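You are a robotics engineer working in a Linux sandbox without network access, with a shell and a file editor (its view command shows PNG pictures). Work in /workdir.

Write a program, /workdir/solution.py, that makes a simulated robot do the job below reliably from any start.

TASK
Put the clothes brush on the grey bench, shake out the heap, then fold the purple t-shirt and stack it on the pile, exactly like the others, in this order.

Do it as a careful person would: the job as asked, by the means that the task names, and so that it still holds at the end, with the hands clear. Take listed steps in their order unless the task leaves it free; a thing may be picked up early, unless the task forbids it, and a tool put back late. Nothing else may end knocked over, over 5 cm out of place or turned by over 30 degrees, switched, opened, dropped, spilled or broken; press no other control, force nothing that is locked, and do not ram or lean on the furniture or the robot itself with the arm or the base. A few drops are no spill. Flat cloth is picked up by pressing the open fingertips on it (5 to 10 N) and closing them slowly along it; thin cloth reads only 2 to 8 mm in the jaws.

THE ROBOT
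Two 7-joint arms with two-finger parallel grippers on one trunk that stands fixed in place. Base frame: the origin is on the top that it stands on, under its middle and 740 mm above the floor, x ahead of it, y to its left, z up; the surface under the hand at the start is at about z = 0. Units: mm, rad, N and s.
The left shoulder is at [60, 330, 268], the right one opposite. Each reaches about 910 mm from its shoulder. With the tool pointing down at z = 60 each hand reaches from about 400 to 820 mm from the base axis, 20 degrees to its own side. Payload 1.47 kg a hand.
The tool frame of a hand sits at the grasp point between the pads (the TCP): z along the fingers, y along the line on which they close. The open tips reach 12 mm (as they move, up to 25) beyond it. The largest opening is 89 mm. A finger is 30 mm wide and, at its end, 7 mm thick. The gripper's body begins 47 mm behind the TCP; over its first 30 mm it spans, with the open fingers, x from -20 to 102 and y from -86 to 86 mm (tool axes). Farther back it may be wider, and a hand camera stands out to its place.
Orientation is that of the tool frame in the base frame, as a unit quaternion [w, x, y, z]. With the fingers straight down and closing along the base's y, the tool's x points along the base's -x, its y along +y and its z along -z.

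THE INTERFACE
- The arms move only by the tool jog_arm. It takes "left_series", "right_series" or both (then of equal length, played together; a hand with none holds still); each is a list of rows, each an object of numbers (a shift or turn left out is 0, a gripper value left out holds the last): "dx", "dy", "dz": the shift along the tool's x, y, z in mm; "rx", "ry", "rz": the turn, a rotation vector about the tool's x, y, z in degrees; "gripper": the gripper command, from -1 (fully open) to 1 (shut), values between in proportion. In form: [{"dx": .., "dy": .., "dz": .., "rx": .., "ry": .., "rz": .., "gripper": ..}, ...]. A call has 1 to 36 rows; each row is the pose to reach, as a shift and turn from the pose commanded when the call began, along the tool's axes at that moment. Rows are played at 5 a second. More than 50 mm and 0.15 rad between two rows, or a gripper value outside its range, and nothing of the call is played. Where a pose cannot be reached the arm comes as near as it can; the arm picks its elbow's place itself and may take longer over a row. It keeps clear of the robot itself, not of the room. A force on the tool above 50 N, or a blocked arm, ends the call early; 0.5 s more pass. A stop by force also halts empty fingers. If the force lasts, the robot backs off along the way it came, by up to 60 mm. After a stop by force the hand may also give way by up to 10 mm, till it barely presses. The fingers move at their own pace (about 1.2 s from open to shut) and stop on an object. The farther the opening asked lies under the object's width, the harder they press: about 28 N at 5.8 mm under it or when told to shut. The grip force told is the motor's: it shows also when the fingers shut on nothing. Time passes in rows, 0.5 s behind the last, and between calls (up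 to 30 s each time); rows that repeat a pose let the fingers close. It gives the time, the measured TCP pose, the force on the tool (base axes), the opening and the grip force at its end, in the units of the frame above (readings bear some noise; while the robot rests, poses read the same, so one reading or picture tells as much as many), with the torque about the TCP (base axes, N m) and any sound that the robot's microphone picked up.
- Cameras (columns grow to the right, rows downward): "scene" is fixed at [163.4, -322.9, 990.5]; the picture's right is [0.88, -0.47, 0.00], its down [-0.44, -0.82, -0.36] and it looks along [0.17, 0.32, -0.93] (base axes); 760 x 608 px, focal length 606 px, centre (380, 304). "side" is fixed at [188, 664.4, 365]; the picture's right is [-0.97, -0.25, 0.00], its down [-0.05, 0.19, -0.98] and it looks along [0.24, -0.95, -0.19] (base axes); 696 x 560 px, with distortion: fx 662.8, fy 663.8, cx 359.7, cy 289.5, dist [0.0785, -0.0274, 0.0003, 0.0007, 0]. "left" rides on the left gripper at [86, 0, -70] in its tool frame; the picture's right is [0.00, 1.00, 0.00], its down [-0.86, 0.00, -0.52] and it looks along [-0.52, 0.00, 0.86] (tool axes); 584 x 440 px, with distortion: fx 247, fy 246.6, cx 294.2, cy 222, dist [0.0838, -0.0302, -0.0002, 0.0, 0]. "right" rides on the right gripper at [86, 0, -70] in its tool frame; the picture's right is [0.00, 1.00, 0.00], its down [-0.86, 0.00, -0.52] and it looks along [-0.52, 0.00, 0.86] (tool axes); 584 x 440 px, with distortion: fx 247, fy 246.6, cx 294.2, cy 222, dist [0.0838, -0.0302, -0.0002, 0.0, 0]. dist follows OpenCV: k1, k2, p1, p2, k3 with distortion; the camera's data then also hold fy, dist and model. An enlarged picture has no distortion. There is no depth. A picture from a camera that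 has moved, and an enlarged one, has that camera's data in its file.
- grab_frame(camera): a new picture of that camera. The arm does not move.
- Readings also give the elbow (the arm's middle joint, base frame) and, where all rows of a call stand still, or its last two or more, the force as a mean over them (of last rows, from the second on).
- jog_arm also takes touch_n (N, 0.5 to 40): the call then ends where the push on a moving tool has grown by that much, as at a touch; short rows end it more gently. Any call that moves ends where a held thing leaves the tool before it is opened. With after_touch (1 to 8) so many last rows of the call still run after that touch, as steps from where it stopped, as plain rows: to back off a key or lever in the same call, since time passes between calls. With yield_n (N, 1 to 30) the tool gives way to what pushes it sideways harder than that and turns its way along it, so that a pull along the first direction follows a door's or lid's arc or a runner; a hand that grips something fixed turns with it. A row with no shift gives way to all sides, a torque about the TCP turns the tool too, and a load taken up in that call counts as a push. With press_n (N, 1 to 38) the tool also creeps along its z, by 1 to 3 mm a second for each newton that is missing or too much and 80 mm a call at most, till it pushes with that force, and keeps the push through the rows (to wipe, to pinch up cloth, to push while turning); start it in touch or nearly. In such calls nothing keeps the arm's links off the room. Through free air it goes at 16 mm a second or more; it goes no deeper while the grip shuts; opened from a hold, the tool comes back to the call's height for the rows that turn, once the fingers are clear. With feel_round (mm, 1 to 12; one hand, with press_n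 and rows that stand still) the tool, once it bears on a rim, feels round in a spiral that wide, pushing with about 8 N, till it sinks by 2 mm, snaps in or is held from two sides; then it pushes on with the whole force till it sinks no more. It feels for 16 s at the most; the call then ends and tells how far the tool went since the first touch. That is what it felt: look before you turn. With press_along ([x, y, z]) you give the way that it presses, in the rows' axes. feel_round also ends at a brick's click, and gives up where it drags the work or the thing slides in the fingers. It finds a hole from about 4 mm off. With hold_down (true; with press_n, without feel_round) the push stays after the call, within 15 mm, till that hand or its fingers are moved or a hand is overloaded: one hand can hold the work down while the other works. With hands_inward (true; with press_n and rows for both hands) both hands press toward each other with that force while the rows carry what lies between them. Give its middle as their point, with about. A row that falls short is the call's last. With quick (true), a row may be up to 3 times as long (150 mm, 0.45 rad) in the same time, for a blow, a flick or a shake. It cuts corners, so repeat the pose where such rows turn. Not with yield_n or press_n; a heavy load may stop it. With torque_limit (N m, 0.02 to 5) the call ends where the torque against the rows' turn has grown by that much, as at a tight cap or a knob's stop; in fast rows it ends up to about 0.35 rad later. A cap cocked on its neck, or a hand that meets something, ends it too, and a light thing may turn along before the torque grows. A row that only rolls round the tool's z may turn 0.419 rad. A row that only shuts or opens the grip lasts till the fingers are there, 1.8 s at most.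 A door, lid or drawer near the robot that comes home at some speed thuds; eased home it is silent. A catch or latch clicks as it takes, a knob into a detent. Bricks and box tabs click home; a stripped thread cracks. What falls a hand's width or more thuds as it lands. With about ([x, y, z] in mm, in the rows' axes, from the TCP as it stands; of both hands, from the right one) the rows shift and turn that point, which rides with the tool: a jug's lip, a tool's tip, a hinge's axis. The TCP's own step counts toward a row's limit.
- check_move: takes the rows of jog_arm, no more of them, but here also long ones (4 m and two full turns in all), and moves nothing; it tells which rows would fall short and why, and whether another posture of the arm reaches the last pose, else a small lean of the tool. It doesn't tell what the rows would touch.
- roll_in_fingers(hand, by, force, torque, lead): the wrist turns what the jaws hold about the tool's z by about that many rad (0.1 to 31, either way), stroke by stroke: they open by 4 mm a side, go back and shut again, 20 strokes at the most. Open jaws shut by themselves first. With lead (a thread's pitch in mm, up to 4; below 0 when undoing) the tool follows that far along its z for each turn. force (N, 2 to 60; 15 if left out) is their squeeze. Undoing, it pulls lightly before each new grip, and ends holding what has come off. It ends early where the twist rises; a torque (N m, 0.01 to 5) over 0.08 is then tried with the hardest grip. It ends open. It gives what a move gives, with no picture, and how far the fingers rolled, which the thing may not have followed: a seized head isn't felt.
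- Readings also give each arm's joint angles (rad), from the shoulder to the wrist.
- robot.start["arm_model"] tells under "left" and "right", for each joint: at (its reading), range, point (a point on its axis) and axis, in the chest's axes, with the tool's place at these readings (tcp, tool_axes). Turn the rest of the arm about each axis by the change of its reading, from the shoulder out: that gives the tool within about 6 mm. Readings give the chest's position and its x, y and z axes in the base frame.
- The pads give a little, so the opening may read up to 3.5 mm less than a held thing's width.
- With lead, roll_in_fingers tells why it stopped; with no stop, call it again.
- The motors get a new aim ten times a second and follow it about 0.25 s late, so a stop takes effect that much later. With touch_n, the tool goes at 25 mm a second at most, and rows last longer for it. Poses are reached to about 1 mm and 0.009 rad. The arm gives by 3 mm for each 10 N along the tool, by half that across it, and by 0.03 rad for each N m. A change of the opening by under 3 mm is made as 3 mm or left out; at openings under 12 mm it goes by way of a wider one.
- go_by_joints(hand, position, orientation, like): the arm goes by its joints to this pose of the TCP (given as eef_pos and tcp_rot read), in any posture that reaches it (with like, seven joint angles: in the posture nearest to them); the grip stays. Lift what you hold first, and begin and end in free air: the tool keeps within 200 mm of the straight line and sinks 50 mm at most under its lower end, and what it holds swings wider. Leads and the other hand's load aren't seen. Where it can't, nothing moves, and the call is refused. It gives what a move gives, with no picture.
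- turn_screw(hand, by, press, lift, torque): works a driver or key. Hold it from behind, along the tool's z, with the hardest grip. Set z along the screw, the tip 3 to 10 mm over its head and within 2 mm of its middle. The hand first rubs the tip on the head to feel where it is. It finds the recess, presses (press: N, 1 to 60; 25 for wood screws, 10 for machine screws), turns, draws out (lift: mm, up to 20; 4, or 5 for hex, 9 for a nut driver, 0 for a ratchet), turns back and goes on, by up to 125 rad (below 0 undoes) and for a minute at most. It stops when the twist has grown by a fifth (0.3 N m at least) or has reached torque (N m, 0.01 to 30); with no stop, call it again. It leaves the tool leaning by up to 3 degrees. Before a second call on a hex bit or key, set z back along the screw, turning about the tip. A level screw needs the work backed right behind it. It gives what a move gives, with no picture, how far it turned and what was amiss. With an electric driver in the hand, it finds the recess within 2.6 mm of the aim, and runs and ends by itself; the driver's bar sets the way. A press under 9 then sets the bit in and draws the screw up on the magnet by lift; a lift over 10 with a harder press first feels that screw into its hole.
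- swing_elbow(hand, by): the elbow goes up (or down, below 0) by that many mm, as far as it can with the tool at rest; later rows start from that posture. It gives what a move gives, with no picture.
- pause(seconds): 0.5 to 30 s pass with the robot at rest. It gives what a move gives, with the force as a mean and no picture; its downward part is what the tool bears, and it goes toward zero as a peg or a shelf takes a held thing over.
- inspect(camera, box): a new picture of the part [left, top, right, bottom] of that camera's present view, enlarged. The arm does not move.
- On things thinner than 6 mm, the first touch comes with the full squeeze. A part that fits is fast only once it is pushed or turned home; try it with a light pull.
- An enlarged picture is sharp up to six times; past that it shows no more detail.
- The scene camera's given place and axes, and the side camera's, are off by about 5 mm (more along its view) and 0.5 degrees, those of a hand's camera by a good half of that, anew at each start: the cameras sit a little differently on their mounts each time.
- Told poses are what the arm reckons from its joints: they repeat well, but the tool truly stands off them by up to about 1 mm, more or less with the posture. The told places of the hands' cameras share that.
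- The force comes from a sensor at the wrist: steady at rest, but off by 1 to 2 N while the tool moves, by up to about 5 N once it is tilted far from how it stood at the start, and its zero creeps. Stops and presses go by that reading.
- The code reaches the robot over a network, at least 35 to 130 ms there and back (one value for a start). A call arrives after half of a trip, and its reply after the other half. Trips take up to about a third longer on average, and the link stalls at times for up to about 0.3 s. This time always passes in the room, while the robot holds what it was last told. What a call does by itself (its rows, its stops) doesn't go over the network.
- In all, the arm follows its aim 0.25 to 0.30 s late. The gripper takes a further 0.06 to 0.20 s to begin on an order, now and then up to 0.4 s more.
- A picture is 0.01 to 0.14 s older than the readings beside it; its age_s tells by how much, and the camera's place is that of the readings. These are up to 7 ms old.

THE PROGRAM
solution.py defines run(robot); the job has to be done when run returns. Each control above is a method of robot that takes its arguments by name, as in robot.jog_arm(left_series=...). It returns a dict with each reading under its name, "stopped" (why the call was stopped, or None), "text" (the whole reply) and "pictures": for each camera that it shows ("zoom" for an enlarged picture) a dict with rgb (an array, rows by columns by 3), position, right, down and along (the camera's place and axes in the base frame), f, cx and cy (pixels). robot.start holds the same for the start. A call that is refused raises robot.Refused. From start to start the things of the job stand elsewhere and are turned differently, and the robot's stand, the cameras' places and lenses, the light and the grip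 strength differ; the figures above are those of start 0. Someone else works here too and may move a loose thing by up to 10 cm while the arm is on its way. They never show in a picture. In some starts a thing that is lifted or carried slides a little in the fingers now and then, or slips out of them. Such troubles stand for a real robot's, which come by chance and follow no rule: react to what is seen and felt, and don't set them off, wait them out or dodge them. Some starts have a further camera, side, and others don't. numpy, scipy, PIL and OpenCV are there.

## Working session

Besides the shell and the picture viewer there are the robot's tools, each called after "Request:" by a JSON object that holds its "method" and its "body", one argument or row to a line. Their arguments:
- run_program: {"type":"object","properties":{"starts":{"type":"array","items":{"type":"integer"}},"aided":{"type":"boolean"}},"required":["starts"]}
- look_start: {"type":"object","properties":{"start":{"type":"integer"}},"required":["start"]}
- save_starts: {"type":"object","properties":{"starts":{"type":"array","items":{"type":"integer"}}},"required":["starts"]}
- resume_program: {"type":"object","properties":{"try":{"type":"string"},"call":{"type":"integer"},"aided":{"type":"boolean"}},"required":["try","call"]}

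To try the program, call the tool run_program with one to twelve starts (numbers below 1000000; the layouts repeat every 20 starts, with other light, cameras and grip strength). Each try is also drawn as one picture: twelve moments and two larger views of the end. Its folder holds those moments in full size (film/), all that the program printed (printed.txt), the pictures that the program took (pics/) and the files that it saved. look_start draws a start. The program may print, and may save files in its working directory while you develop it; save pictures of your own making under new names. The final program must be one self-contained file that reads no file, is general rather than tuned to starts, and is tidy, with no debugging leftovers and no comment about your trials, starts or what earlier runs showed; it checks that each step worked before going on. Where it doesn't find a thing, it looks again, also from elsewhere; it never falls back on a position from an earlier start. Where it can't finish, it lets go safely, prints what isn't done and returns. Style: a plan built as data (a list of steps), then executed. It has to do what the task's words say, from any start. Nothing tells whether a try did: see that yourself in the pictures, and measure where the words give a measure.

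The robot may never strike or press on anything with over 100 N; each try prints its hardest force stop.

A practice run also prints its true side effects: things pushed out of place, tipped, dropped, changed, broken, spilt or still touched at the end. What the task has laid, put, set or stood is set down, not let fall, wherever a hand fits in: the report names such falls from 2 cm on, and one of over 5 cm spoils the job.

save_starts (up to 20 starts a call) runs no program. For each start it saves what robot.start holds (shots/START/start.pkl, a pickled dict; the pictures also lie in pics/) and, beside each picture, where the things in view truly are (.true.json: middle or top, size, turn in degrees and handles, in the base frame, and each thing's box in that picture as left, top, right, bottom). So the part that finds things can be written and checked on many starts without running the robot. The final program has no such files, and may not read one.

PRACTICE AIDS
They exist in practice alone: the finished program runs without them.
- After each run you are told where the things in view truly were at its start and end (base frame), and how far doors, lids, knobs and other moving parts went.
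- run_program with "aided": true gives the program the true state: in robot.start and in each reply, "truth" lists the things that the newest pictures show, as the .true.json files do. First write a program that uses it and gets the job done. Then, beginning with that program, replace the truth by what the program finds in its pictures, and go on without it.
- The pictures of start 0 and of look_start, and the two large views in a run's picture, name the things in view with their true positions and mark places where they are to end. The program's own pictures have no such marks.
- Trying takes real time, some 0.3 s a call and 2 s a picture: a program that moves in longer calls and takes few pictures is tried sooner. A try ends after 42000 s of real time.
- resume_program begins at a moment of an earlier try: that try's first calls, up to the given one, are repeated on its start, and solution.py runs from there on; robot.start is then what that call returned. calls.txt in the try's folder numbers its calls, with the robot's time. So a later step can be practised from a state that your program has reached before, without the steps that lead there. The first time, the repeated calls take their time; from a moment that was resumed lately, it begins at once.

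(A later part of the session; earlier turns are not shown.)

View /tmp/m.png

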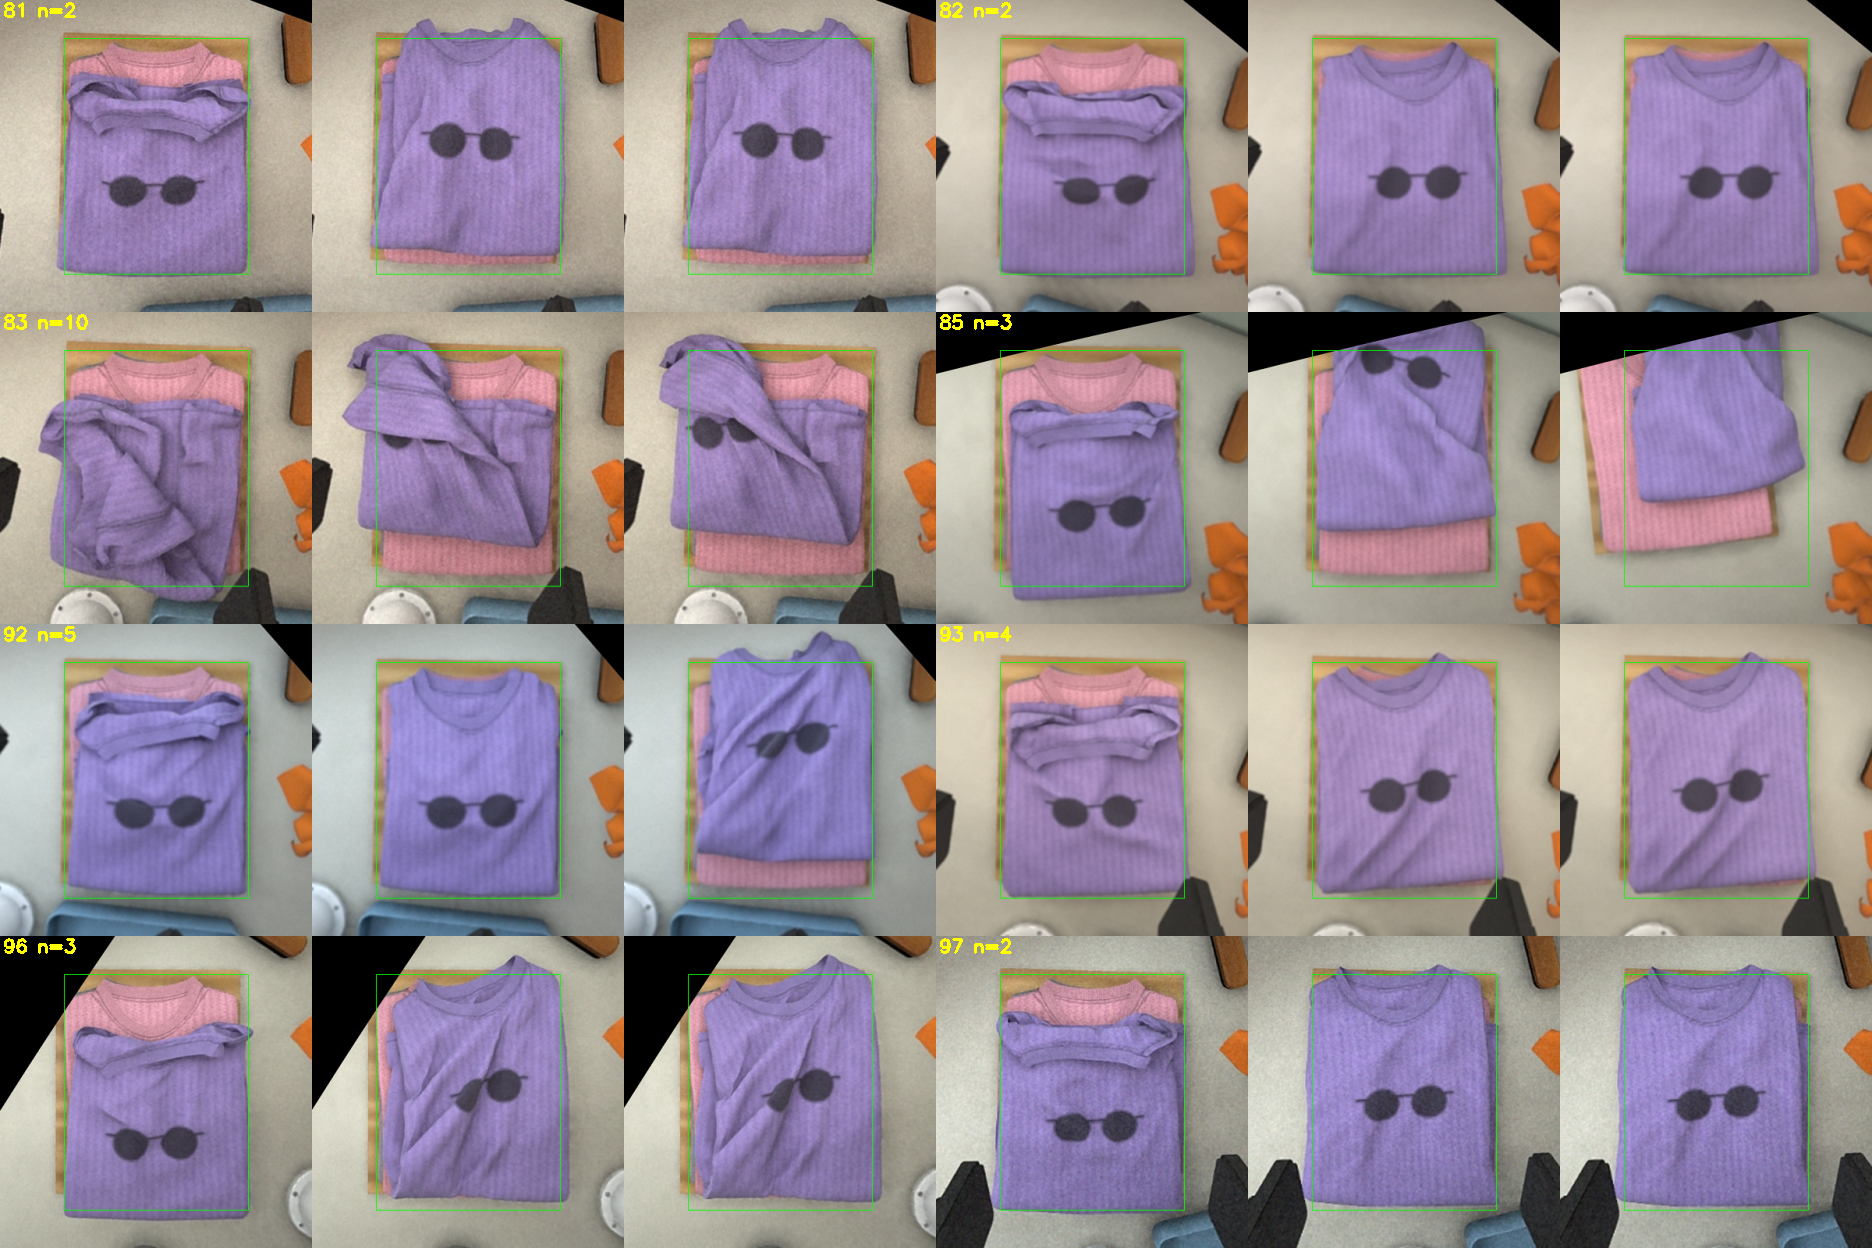

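```bash
cd /workdir; ls dev; wc dev/p*.py
```

```text
_res.py
after.py
crop.py
dbg.py
dm.py
dt.py
e1.py
e10.py
e11.py
e12.py
e2.py
e3.py
e4.py
e5.py
e6.py
e7.py
e8.py
e9.py
ed.py
endgame.py
geo.py
hit.py
ikfit.py
kin.py
lib0.py
load.py
mk.sh
mkres.py
mont.py
p1.py
p2.py
p3.py
p4.py
pinches.py
replay.py
res.sh
rh.py
sidev.py
story.py
strips.py
stub.py
x.py
  410  2487 20887 dev/p1.py
  183  1092  8981 dev/p2.py
  247  1513 13249 dev/p3.py
  741  5105 43890 dev/p4.py
   13   109  1079 dev/pinches.py
 1594 10306 88086 total
```

```bash
cd /workdir; cat dev/p4.py
```

```text
# ---------------------------------------------------------------- the job

BRUSH_SIZE, BRUSH_HEIGHT = (122.0, 42.0), 30.0
TRAY_SIZE, TRAY_HEIGHT = (310.0, 230.0), 50.0
PILE_SEEN, PILE_HEIGHT = (340.0, 276.0), 44.0       # the pile's top, short of the collar's points
PACKET = (362.0, 284.0)                             # the folded shirt
PINCH_OPENING, TWO_LAYERS = 60.0, 3.35              # the jaws before a pinch, and on front and back of the shirt
PLEAT = 20.0                    # a fold comes to lie so far beyond the fingertips that laid it
HANG_X = 235.0                  # the shirt hangs clear of the arms' feet here
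COLLAR_Y = 260.0                # the right hand still reaches the collar here
HEM_BITE = 38.0                 # so much of the hem goes between the fingers
HEM_SHORT = 85.0                # the hem is folded to so far short of the collar's points
OVERHANG = 127.0                # the folded shirt is carried so far from the collar's points
SKIMS = (                       # opening and way of the fingertips: from the collar's points, from the middle, over the pile
    (56, ((-131, 62, 34), (-66, 72, 26), (24, 100, 14))),
    (40, ((-54, 55, 16), (19, 95, 7))))


class Job:
    def __init__(self, robot):
        self.robot = robot
        self.arms = Arms(robot)
        self.room = self.pile = self.lane = self.hem_y = None
        self.tray_place = self.tray_home = None
        self.hold = self.fit = self.corner = self.seen = self.strip = self.packet = None
        self.stacked = False
        self.face_up = False        # known from an earlier sight of the print, which a flap may hide

    # ------------------------------------------------------------ looking

    def picture(self, hand):
        """A picture by a hand's camera, with points along the links that may stand in its way."""
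        reply = self.robot.grab_frame(camera=hand)
        links = []
        for arm in HANDS:
            position, turn = self.arms.tcp(arm)
            joints = [SHOULDER[arm] * [1, 1, 0], SHOULDER[arm], self.arms.now[arm + "_elbow"], position - turn.apply([0, 0, 247])]
            for start, end in itertools.pairwise(joints + [position] * (arm != hand)):
                links += list(np.linspace(start, end, 8))
        return {**reply["pictures"][hand], "links": links}

    def look(self, places, z=340.0, heading=None):
        """Pictures from above a place for each hand named."""
        paths = {}
        for hand, place in places.items():
            facing = outward(hand, place) if heading is None else heading
            offset = place - 84 * direction(facing) - SHOULDER[hand][:2]
            place = SHOULDER[hand][:2] + np.clip(length(offset) + 34, 340, 700) * direction(bearing(offset))
            paths[hand] = [{"z": max(self.arms.pose(hand)[2], min(z, 200))},
                           {"place": place, "z": z, "heading": facing, "lean": 22, **UPRIGHT, "opening": WIDE_OPEN}]
        self.arms.move(paths)
        return [self.picture(hand) for hand in places]

    def rest(self, *hands):
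        """Move hands up and aside, out of the other one's way."""
        places = {"left": np.array([270.0, 590.0]), "right": np.array([300.0, max(-560.0, self.room.right + 160)])}
        self.arms.move({hand: [{"z": max(self.arms.pose(hand)[2], 160)},
                               {"place": places[hand], "z": 310, "heading": outward(hand, places[hand]), **UPRIGHT, "opening": WIDE_OPEN}]
                        for hand in hands})

    def work_with(self, hand):
        self.rest(*(other for other in HANDS if other != hand))
        return hand

    def find(self, what, hand, near, size, heights, tolerance=28):
        """Find a thing by its colour and size, from above a place and else from around it."""
        for shift in ((0, 0), (20, 20), (-70, 70), (70, -70), (0, 150)):
            pictures = self.look({hand: near + shift})
            for top, lies_there in heights:
                view = View(pictures, top - 2, self.room)
                box = find_box(view, what, size, tolerance)
                if box and lies_there(box.middle):
                    return box, top
            near = patch_middle(view, what, near) if size[1] > 100 else near
        raise Trouble(f"the {what} is not in sight")

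    def on_pile(self, place):
        return self.pile.distance(place) < 0

    def floor(self, place):
        return PILE_HEIGHT * self.on_pile(place)

    def see_shirt(self, z=5.0, heaped=False):
        """Look over the whole lane with both hands; again from elsewhere if a part was hidden."""
        middle, pictures = np.array([self.room.back - 220, self.hem_y + 335]), []
        for shift, apart in (([0, 0], 190), ([-130, 0], 260), ([-60, -260], 190)):
            pictures += self.look({hand: middle + shift + [0, SIDE[hand] * apart] for hand in HANDS}, heading=0)
            if heaped and len(pictures) < 4:
                continue
            view = View(pictures, z, self.room, carve=heaped)
            if area(opened(view.mask("shirt"), 20)) > 15000 and Shirt(view).hidden < 60:
                break
        return Shirt(view)

    def find_pile(self, near):
        top, _ = self.find("pile", self.work_with("right"), near, PILE_SEEN, [(PILE_HEIGHT, lambda _: True)])
        self.pile = Box(top.middle, PACKET, top.angle)

    def survey(self):
        for hand in sorted(HANDS, key=lambda hand: -SIDE[hand] * self.arms.pose(hand)[1]):
            pose = np.array([415, 20 + 350 * SIDE[hand], 375, 0, 24, 0, 0.0])
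            self.arms.unwind(hand, pose[:3], orientation(hand, pose))
        pictures = [self.picture(hand) for hand in HANDS]
        self.room = self.arms.room = find_room(View(pictures, 0.0, None))
        view = View(pictures, 0.0, self.room)
        ends = {"pile": self.room.right + 350, "tray": self.room.left - 200}
        rough = {what: patch_middle(view, what, np.array([self.room.back - 350, y])) for what, y in ends.items()}
        self.find_pile(rough["pile"])
        self.tray_place = rough["tray"]
        self.lane = (self.pile.corners()[:, 1].max() + 10, self.room.left - 5)
        self.hem_y = max(self.lane[0] + 45, min(-130, self.room.left - 650))

    # ------------------------------------------------------------ the brush and the tray

    def grasp(self, hand, place, heading, z, opening, width):
        """Take a rigid thing from above."""
        self.arms.move({hand: [{"place": place, "z": max(z + 130, 220), "heading": heading, **UPRIGHT, "opening": opening},
                               {"z": z + 45, "speed": STEADY}]}, speed=STEADY)
        if not self.arms.move({hand: [{"z": z}]}, speed=5, touch_n=6):
            self.arms.move({hand: [{"opening": 0}, {}, {}]}, speed=SLOW)
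            if width[0] < self.arms.gap(hand) < width[1]:
                self.arms.holding.add(hand)
                return
        self.arms.move({hand: [{"opening": opening}, {}, {"z": z + 120}]}, speed=STEADY)
        raise Trouble("the fingers did not close on the thing")

    def set_down(self, hand, z, opening):
        """Lower what the hand holds till it stands, at about z, and let go."""
        self.arms.move({hand: [{"z": min(z + 18, self.arms.pose(hand)[2])}]}, speed=SLOW)
        self.arms.move({hand: [{"z": max(z - 20, 3)}]}, speed=3, touch_n=2)
        self.arms.move({hand: [{"opening": opening}, {}, {}, {"z": z + 110}]}, speed=SLOW)

    def find_brush(self, near):
        return self.find("brush", "right", near, BRUSH_SIZE,
                         [(PILE_HEIGHT + BRUSH_HEIGHT, self.on_pile), (BRUSH_HEIGHT, lambda _: True)], tolerance=22)

    def free_place(self):
        """A clear place for the brush, right of the pile, and its heading there."""
        view = View(self.look({"right": np.array([self.room.back - 230, max(self.pile.middle[1] - 230, self.room.right + 140)])}), 0.0, self.room)
        bare = opened(view.mask("bench"), 6)
        clearance = depth_map(closed(bare, 10) & (MAP[..., 0] < self.room.back) & (self.pile.distance(MAP) > 20))
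        options = []
        for x, y, axis in itertools.product(np.arange(250, self.room.back - 90, 15),
                                            np.arange(self.room.right + 60, self.pile.middle[1] - 120, 15), (0, 45, 90, 135)):
            place = np.array([x, y])
            room = value_at(clearance, place + np.outer([-45, 0, 45], direction(axis))).min()
            options.append((min(room, 75) - self.pile.distance(place) / 10, room, place, heading_along("right", place, axis)))
        for _, room, place, heading in sorted(options, key=lambda option: -option[0]):
            if room > 40 and self.room.strain("right", place, heading) == 0:
                return place, heading
        raise Trouble("the bench has no free place for the brush")

    def put_brush_on_bench(self):
        place, heading = self.free_place()
        brush, top = self.find_brush(self.pile.at(0, 70))
        z = top - BRUSH_HEIGHT + 6
        self.grasp("right", brush.middle, heading_along("right", brush.middle, brush.angle), z, 80, (26, 50))
        self.arms.move({"right": [{"z": PILE_HEIGHT + 24}, {"place": place, "heading": heading}]}, speed=SLOW)
        self.set_down("right", 6, 66)
        brush, top = self.find_brush(place)
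        if top > BRUSH_HEIGHT or brush.middle[1] > self.pile.middle[1] or self.pile.distance(brush.corners()).min() < 5:
            raise Trouble("the brush does not lie clear of the pile")

    def parking_side(self):
        return 1 if self.room.left > 660 else -1

    def find_tray(self):
        hand = self.work_with("left" if self.tray_place[1] > -100 else "right")
        tray, _ = self.find("tray", hand, self.tray_place, TRAY_SIZE,
                            [(PILE_HEIGHT + TRAY_HEIGHT, self.on_pile), (TRAY_HEIGHT, lambda _: True)])
        return Box(tray.middle, TRAY_SIZE, wrap(tray.angle, 45 * self.parking_side(), 180))

    def tray_grip(self, tray, goal):
        """The strain, the hand, the wall and the turn for carrying the tray by the middle of a long wall."""
        options = []
        for hand, side, half_turn in itertools.product(HANDS, (1, -1), (0, 180)):
            wall = side * (TRAY_SIZE[1] / 2 - 4)
            strain = sum(self.room.strain(hand, box.at(0, wall), box.angle + half_turn, z=60) for box in (tray, goal))
            options.append((strain - SIDE[hand] * side + half_turn / 90, hand, wall, half_turn))
        return min(options)

    def carry_tray(self, tray, goal):
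        """The way leads round the foot of the arm that carries, and high over the shirt."""
        _, hand, wall, half_turn = self.tray_grip(tray, goal)
        foot, path = SHOULDER[self.work_with(hand)][:2], []
        ends = [(outward(hand, box.middle), length(box.middle - foot), box.angle, 230 if box.middle[0] > 280 else 120) for box in (tray, goal)]
        for around, radius, angle, z in np.linspace(*ends, 7):
            middle = np.clip(foot + radius * direction(around), [-200, self.room.right + 210], [self.room.back - 210, 1000])
            path.append({"place": Box(middle, TRAY_SIZE, angle).at(0, wall), "z": z, "heading": angle + half_turn})
        path[0]["place"], path[-1]["place"] = tray.at(0, wall), goal.at(0, wall)
        self.grasp(hand, path[0]["place"], path[0]["heading"], self.floor(tray.middle) + 16, 45, (0.8, 8))
        self.arms.move({hand: [{"z": self.floor(tray.middle) + 50, "speed": SLOW}, *path]}, speed=40)
        self.set_down(hand, self.floor(goal.middle) + 16, 45)
        self.tray_place = goal.middle

    def bring_tray(self, tray, goal, relay):
        """Move the tray till it stands at the goal; by way of a relay place if no hand reaches both."""
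        for _ in range(4):
            if length(tray.middle - goal.middle) < 20 and abs(tray.angle - goal.angle) < 10:
                return
            stops = [stop for stop in (goal, relay) if self.tray_grip(tray, stop)[0] < math.inf]
            if not stops:
                break
            self.carry_tray(tray, stops[0])
            tray = self.find_tray()
        raise Trouble("the tray does not get to its place")

    def park_tray(self):
        """The shirt needs the tray's place too, so the tray waits beside the foot of an arm."""
        tray, side = self.find_tray(), self.parking_side()
        self.tray_home = self.tray_home or tray
        wall = np.array([[TRAY_SIZE[1] / 2, 590 * side + along] for along in np.linspace(-155, 155, 12)])
        x = next((x for x in np.arange(30.0, -10.0, -5.0) if self.pile.distance(wall + [x, 0]).min() > 45), -10.0)
        self.bring_tray(tray, Box(np.array([x, 590.0 * side]), TRAY_SIZE, 90.0 * side), Box(self.pile.at(0, 10), TRAY_SIZE, self.pile.angle))

    def return_tray(self):
        relay = Box(np.array([self.room.back - 330, max(self.lane[0] + 170, 0)]), TRAY_SIZE, 0.0)
        self.bring_tray(self.find_tray(), self.tray_home, relay)

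    # ------------------------------------------------------------ handling cloth

    def easiest(self, hand, place, axis, freedom=90):
        """The strain and heading of the best pinch at a place, with the jaws closing about across an axis."""
        options = []
        for off in sorted(range(-freedom, freedom + 1, 15), key=abs):
            heading = heading_along(hand, place, axis + off)
            options.append((self.room.strain(hand, place, heading) + abs(off) / 3, heading))
        return min(options)

    def descend(self, heights):
        """Lower the hands onto the cloth; near the pile's edge so slowly that a finger may meet it."""
        wary = any(abs(self.pile.distance(self.arms.pose(hand)[:2])) < 75 and z < PILE_HEIGHT for hand, z in heights.items())
        self.arms.move({hand: [{"z": max(z, (PILE_HEIGHT + 14) * wary)}] for hand, z in heights.items()}, speed=STEADY)
        if wary and self.arms.move({hand: [{"z": z}] for hand, z in heights.items()}, speed=5, touch_n=12):
            raise Trouble("a finger met the pile")

    def pinch(self, spots, top=5.0, opening=PINCH_OPENING):
        """Press the open fingertips on the cloth and close them along it. spots: hand -> (place, heading)."""
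        if any(self.room.strain(hand, *spot) == math.inf for hand, spot in spots.items()):
            raise Trouble("the place to pinch is out of reach")
        self.arms.move({hand: [{"place": place, "z": top + 130, "heading": heading, **UPRIGHT, "opening": opening}]
                        for hand, (place, heading) in spots.items()})
        self.descend(dict.fromkeys(spots, top + 4))
        self.arms.move({hand: [{}, {"opening": 0}, {}] for hand in spots}, speed=STEADY, press_n=6)
        self.check_caught(spots)

    def pinch_through(self, spots):
        """Pinch front and back together; a hand that got only one of them tries again, nearer to the other hand."""
        self.pinch(spots)
        middle, again = np.mean([place for place, _ in spots.values()], axis=0), {}
        for hand, (place, heading) in spots.items():
            nearer = place + 18 * direction(bearing(middle - place))
< truncated lines 255-485 >
...() > 20 or (np.abs(halves - PACKET[1] / 2) > [19, 40]).any():
            return None
        spots = {hand: self.side_grip(hand, anchor, points) for hand, anchor, points in zip(HANDS, FOLD_ENDS, (SLEEVE_GRIPS, HEM_GRIPS))}
        if not all(spots.values()):
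            return None
        grips, across = np.array([place for place, _ in spots.values()]), direction(-math.degrees(math.atan(line[0])))
        beyond = (grips[:, 0] - np.polyval(line, grips[:, 1])) * across[0] - np.clip(2 * halves[0], PACKET[1] - 5, PACKET[1] + 6)
        return spots, beyond, across

    def side_grip(self, hand, anchor, points):
        """The place and heading of an early one of some points on the pattern's far side that lies well on the cloth."""
        side, options = [1, self.fit.free_side()], [(math.inf, 0, None)]
        for rank, place in enumerate(self.fit.locate(anchor * side, spread=170, share=0).place(points * side), 1):
            strain, heading = self.easiest(hand, place, 90)
            if value_at(self.fit.shirt.depth, place) > 18:
                options.append((strain + 10 * rank, rank, (place, heading)))
        return min(options)[2]

    def fold_second_side(self):
        """The sleeve flops back over the fingers that carry it, so they brush it inward as they leave."""
        spots, beyond, across = self.second_fold()
        self.pinch_through(spots)
        paths = {}
        for (hand, (grip, _)), radius, brush in zip(spots.items(), beyond, (120, 20)):
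            way, start = 2 * radius - PLEAT - 8, self.arms.pose(hand)[:2]
            start += ((grip - start) @ across) * across
            paths[hand] = [{"place": start - share * way * across, "z": 16 + rise * (0.6 * radius - 5)}
                           for share, rise in ((0.03, 0.2), (0.25, 0.8), (0.55, 1.0), (0.85, 0.6), (1.0, 0.05))]
            paths[hand] += [{}, {"opening": 40}, {"z": 26}, {"place": np.maximum(start - (way + brush) * across, [225, -1000])}, {"z": 130}]
        self.arms.move(paths, speed=35)

    def check_strip(self):
        self.seen = self.see_shirt(z=8)
        self.strip = self.seen.folded(90)
        self.check_shape(self.seen, self.strip, (675, PACKET[1]), (40, 24), 18)

    def check_shape(self, shirt, box, size, tolerance, stray):
        if (np.abs(np.subtract(box.size, size)) > tolerance).any():
            raise Trouble(f"the folded shirt measures {box.size[0]:.0f} by {box.size[1]:.0f} mm")
        if np.abs(box.local(shirt.edge)[:, 1]).max() > box.size[1] / 2 + stray:
            raise Trouble("a part of the shirt sticks out")

    def within_sides(self, box, along, inset):
        """For each hand how far across the folded shirt it grips; the left one takes the far side."""
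        edge = box.local(self.seen.edge)
        beside = edge[np.abs(edge[:, 0] - along) < 55, 1]
        return {hand: np.median(beside[SIDE[hand] * beside < 0]) + SIDE[hand] * inset for hand in HANDS}

    def take_hem(self):
        self.find_pile(self.pile.middle)
        strip, edge = self.strip, self.strip.local(self.seen.edge)
        hem = edge[edge[:, 0] < 40 - strip.size[0] / 2]
        for hand, across in self.within_sides(strip, 85 - strip.size[0] / 2, 30).items():
            place = strip.at(hem[np.argsort(np.abs(hem[:, 1] - across))[:3], 0].min() + HEM_BITE, across)
            self.scoop({hand: place}, strip.angle, HEM_BITE + 20, 7, 9)
            if self.arms.gap(hand) < 3:
                self.arms.move({hand: [{"z": 16, "opening": 34}, {}]}, speed=SLOW)
                self.scoop({hand: place}, strip.angle, HEM_BITE + 32, 7, 9)
            self.arms.move({hand: [{"z": 22, "tilt": 0, "slant": -12}]}, speed=SLOW)

    def see_collar(self, angle):
        """The middle of the strip at its collar's points, seen by the hands that hold up its hem; or None."""
        shirt = Shirt(View([self.picture("left")], 6.0, self.room, fingers_open=False))
        hands = self.arms.bar()[:2]
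        edge, normals = turned(shirt.edge - hands, -angle), turned(shirt.normals, -angle)
        front = edge[(normals[:, 0] > 0.5) & (edge[:, 0] > 60) & (np.abs(edge[:, 1]) < 160)]
        if len(front) < 15:
            return None
        tip = np.sort(front[:, 0])[-2]
        sides = [edge[(side * normals[:, 1] > 0.85) & (side * edge[:, 1] > 80) & (np.abs(edge[:, 0] - tip + 85) < 35), 1] for side in (1, -1)]
        if min(map(len, sides)) < 3 or abs(np.median(sides[0]) - np.median(sides[1]) - self.strip.size[1]) > 40:
            return None
        return hands + turned([tip, np.mean([np.median(side) for side in sides])], angle)

    def fold_hem_over(self):
        """The strip is drawn along till both hands will reach its collar; then its hem goes over in a low arc."""
        strip, z = self.strip, 145.0
        start, collar = self.arms.bar()[:2], strip.at(strip.size[0] / 2)
        pull = max(collar[1] - COLLAR_Y, 50)
        turn = np.array([max(start[0], 325 + 0.1 * pull + 0.7 * (150 - self.room.leeway("right"))), start[1] + 50 - pull])
        rise = (3 * start + turn) / 4
        extra = PILE_HEIGHT * (self.pile.distance(rise) < 40)
        angle = bearing(collar - turn)
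        collar, along = collar - pull * direction(angle), direction(angle)
        self.arms.carry([{"z": 45 + extra, "speed": SLOW}, {"place": rise, "z": 90 + extra, "slant": -22},
                         {"place": turn, "z": z, "angle": angle - 90}])
        for before in (245, 205):
            self.arms.carry([{"place": collar - before * along, "slant": 0}, {}])
            if (seen := self.see_collar(angle)) is not None:
                break
        else:
            raise Trouble("the collar is not in sight")
        end = seen - (HEM_SHORT + HEM_BITE - 3) * along
        self.arms.carry([{"place": end - 80 * along, "z": z - 35}, {"place": end - 30 * along, "z": 62, "speed": SLOW},
                         {"place": end, "z": 28, "speed": SLOW}, {}, {"opening": 30}, {},
                         {"place": end + 30 * along, "z": 46, "speed": SLOW}, {"z": 130}])
        self.packet = Box(seen - PACKET[0] / 2 * along, PACKET, angle)

    def check_packet(self):
        self.see_packet("left", self.packet.at(70))
        self.packet = self.seen.folded(self.packet.angle)
        self.check_shape(self.seen, self.packet, (PACKET[0] + 10, PACKET[1]), (25, 24), 15)

    def see_packet(self, hand, above):
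        heights = 12 + PILE_HEIGHT * np.clip(1.2 - self.pile.distance(MAP) / 80, 0, 1)
        self.seen = Shirt(View(self.look({self.work_with(hand): above}, z=370), heights, self.room))

    def take_packet(self):
        """Each hand takes a pleat of a side that includes the edge of the hem."""
        self.find_pile(self.pile.middle)
        packet = self.packet
        along = packet.size[0] / 2 - OVERHANG
        spots = {hand: packet.at(along, across) for hand, across in self.within_sides(packet, along - 20, 18).items()}
        self.scoop(spots, packet.angle + 180, 86, 9, 22)

    def touch_down(self, width, z):
        """Where along the pile the laying starts: at its near end, as far as the right shoulder allows."""
        for along in np.arange(-200, -130, 2.0):
            tips = np.array([self.pile.at(along, side * width / 2) for side in (1, -1)])
            margin = self.room.lean("left", [*tips[0], z, self.pile.angle + 90, 0, 0, 40])[1][0]
            if length(tips - SHOULDER["right"][:2]).min() > 118 and tips[:, 0].min() > 110 and margin >= 0:
                break
        return along

    def stack(self):
        """Hung by its open end and laid down away from the robot, the packet turns face up."""
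        packet, pile = self.packet, self.pile
        bar, back = self.arms.bar(), -direction(packet.angle)
        hang = packet.size[0] - OVERHANG
        lifted = bar[:2] + 0.8 * hang * back + [0.9 * (150 - self.room.leeway("right")), 0]
        top, low, turn = PILE_HEIGHT + hang + 10, PILE_HEIGHT + 28, pile.angle + 180 - packet.angle
        start, end = self.touch_down(bar[5], top - 10), hang - PACKET[0] / 2 - 10
        turning_place = np.array([min(300, self.room.back - 380), lifted[1]])
        self.stacked = True
        self.arms.carry([{"z": 30, "slant": -12, "speed": SLOW}, {"place": bar[:2] + 50 * back, "z": 100, "slant": 0, "speed": SLOW},
                         {"place": lifted, "z": hang + 40},
                         {"place": (lifted + turning_place) / 2, "z": top + 30, "angle": bar[4] + turn / 2, "slant": 28},
                         {"place": turning_place, "z": PILE_HEIGHT + 335, "angle": bar[4] + turn, "slant": 40},
                         {"place": np.maximum(pile.at(start), [260, -1000])}, {"place": pile.at(start), "speed": SLOW}, {}, {}])
        self.arms.carry([{"z": top + 10, "speed": SLOW}, {"place": pile.at(start + 6), "z": top - 10, "speed": SLOW},
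                         {"place": pile.at(start + 95), "z": top - 90, "slant": 25, "speed": 35},
                         {"place": pile.at(end - 35), "z": low + 27, "slant": 5, "speed": 35},
                         {"place": pile.at(end), "z": low, "speed": SLOW}, {},
                         {"place": pile.at(end + 20), "z": low + 8, "slant": -10, "opening": 56}, {},
                         {"place": pile.at(end + 75), "z": low + 6, "speed": SLOW}, {"z": low + 100, "slant": 0}])

    def see_shoulders(self):
        """Where on the pile the collar's points belong, in the pile's axes, and how far short of there each shoulder lies."""
        self.see_packet("right", self.pile.middle)
        along, across = self.pile.local(self.seen.edge).T
        collar = np.array([np.percentile(along, 3) + self.packet.size[0] - 5, np.percentile(across[along > -20], [3, 97]).mean()])
        return collar, {side: collar[0] - np.mean([along[np.abs(across - collar[1] - side * out) < 10].max(initial=0) for out in (45, 65, 85, 105)])
                        for side in (1, -1)}

    def skim(self, collar, side, opening, way):
        """Pass the fingertips just over a shoulder. That unrolls it, and leaves flat cloth alone."""
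        base = PILE_HEIGHT + np.interp(opening, *FINGER_REACH) - TIP
        first, *rest = ({"place": self.pile.at(*collar + [along, side * out]), "z": base + height} for along, out, height in way)
        heading = heading_along("right", first["place"], self.pile.angle)
        self.arms.move({"right": [{**first, "z": base + 120, "heading": heading, **UPRIGHT, "opening": opening}]})
        self.arms.move({"right": [first, {}, {}, *({**point, "speed": 14} for point in rest), {}, {}, {"z": base + 120}]}, speed=STEADY)

    def smooth(self):
        """The collar end rolls back as the shirt is laid."""
        collar, short = self.see_shoulders()
        for allowed in (-math.inf, 20, 25, 35):
            sides = [side for side in sorted(short, key=short.get, reverse=True) if short[side] > allowed]
            for how, side in itertools.product(SKIMS, sides):
                self.skim(collar, side, *how)
            if sides:
                collar, short = self.see_shoulders()
        if max(short.values()) > 55:
            raise Trouble("a shoulder stays rolled up")

    def check_pile(self):
        shirt = self.seen.folded(self.pile.angle)
        self.check_shape(self.seen, shirt, PACKET, (28, 25), 15)
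        if np.abs(self.pile.local(shirt.corners()) - self.pile.local(self.pile.corners())).max() > 35:
            raise Trouble("the shirt does not lie square on the pile")
        if area(self.seen.print) < 450:
            raise Trouble("the shirt does not lie face up")

    # ------------------------------------------------------------ ending

    def let_go(self):
        """Put down whatever is held, open the hands above it, and part them one at a time."""
        hands = [hand for hand in HANDS if self.arms.opening[hand] < 25]
        self.arms.holding.clear()
        if hands:
            stages = [([{"z": min(130, *(self.arms.pose(hand)[2] for hand in hands))}], {"speed": STEADY}),
                      ([{"z": 20}], {"speed": 5, "touch_n": 4}), ([{"opening": 60}, {}, {"z": 220}], {"speed": STEADY})]
            for path, options in stages:
                with contextlib.suppress(Trouble, self.robot.Refused):
                    self.arms.move(dict.fromkeys(hands, path), **options)
        for hand in ("left", "right", "left"):
            with contextlib.suppress(Trouble, self.robot.Refused):
                self.rest(hand)

    def clear_hands(self):
        self.rest(*HANDS)


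@dataclass
class Step:
    name: str
    action: callable
    tries: int = 6
    back_to: tuple = ()         # where to go on after its failures, in turn; by default the step is repeated


SHAKE, SPREAD, STRIP = "shake out the heap", "spread the shirt", "check the folded sides"
PACK, SMOOTH, TRAY = "check the folded shirt", "smooth the shoulders", "put the tray back"
PLAN = [
    Step("look over the bench", Job.survey, tries=3),
    Step("put the brush on the bench", Job.put_brush_on_bench),
    Step("make room", Job.park_tray, tries=4),
    Step(SHAKE, Job.shake_out),
    Step(SPREAD, Job.spread, tries=10, back_to=(SHAKE,)),
    Step("fold the first side", Job.fold_first_side, back_to=(SPREAD, SPREAD, SHAKE)),
    Step("fold the second side", Job.fold_second_side, back_to=(SPREAD, SHAKE)),
    Step(STRIP, Job.check_strip, back_to=(SHAKE,)),
    Step("take the hem", Job.take_hem, back_to=(STRIP, STRIP, SHAKE)),
    Step("fold the hem over", Job.fold_hem_over, back_to=(SHAKE,)),
    Step(PACK, Job.check_packet, back_to=(SHAKE,)),
    Step("take the folded shirt", Job.take_packet, back_to=(PACK, PACK, SHAKE)),
    Step("stack it on the pile", Job.stack, back_to=(SHAKE,)),
    Step(SMOOTH, Job.smooth, back_to=(SMOOTH, SHAKE)),
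    Step("check the pile", Job.check_pile, back_to=(SHAKE,)),
    Step(TRAY, Job.return_tray, tries=3),
    Step("clear the hands", Job.clear_hands, tries=2),
]
PATIENCE = 1400.0               # seconds, after which the shirt is not shaken out anew


def run(robot):
    job = Job(robot)
    names = [step.name for step in PLAN]
    failures = dict.fromkeys(names, 0)
    index = 0
    while index < len(PLAN):
        step = PLAN[index]
        try:
            step.action(job)
            print(f"done: {step.name}")
            index += 1
        except (Trouble, robot.Refused, ValueError) as trouble:
            print(f"could not {step.name}: {trouble}")
            if job.room:
                job.let_go()
            again = step.back_to[failures[step.name] % len(step.back_to)] if step.back_to else step.name
            failures[step.name] += 1
            if failures[step.name] < step.tries and (again != SHAKE or job.arms.now["clock"] < PATIENCE):
                index = names.index(again)
            else:
                closing = names.index(TRAY) if job.tray_home and index < names.index(TRAY) else len(PLAN)
                print("not done: " + ", ".join(names[index:closing]))
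                index = closing
```

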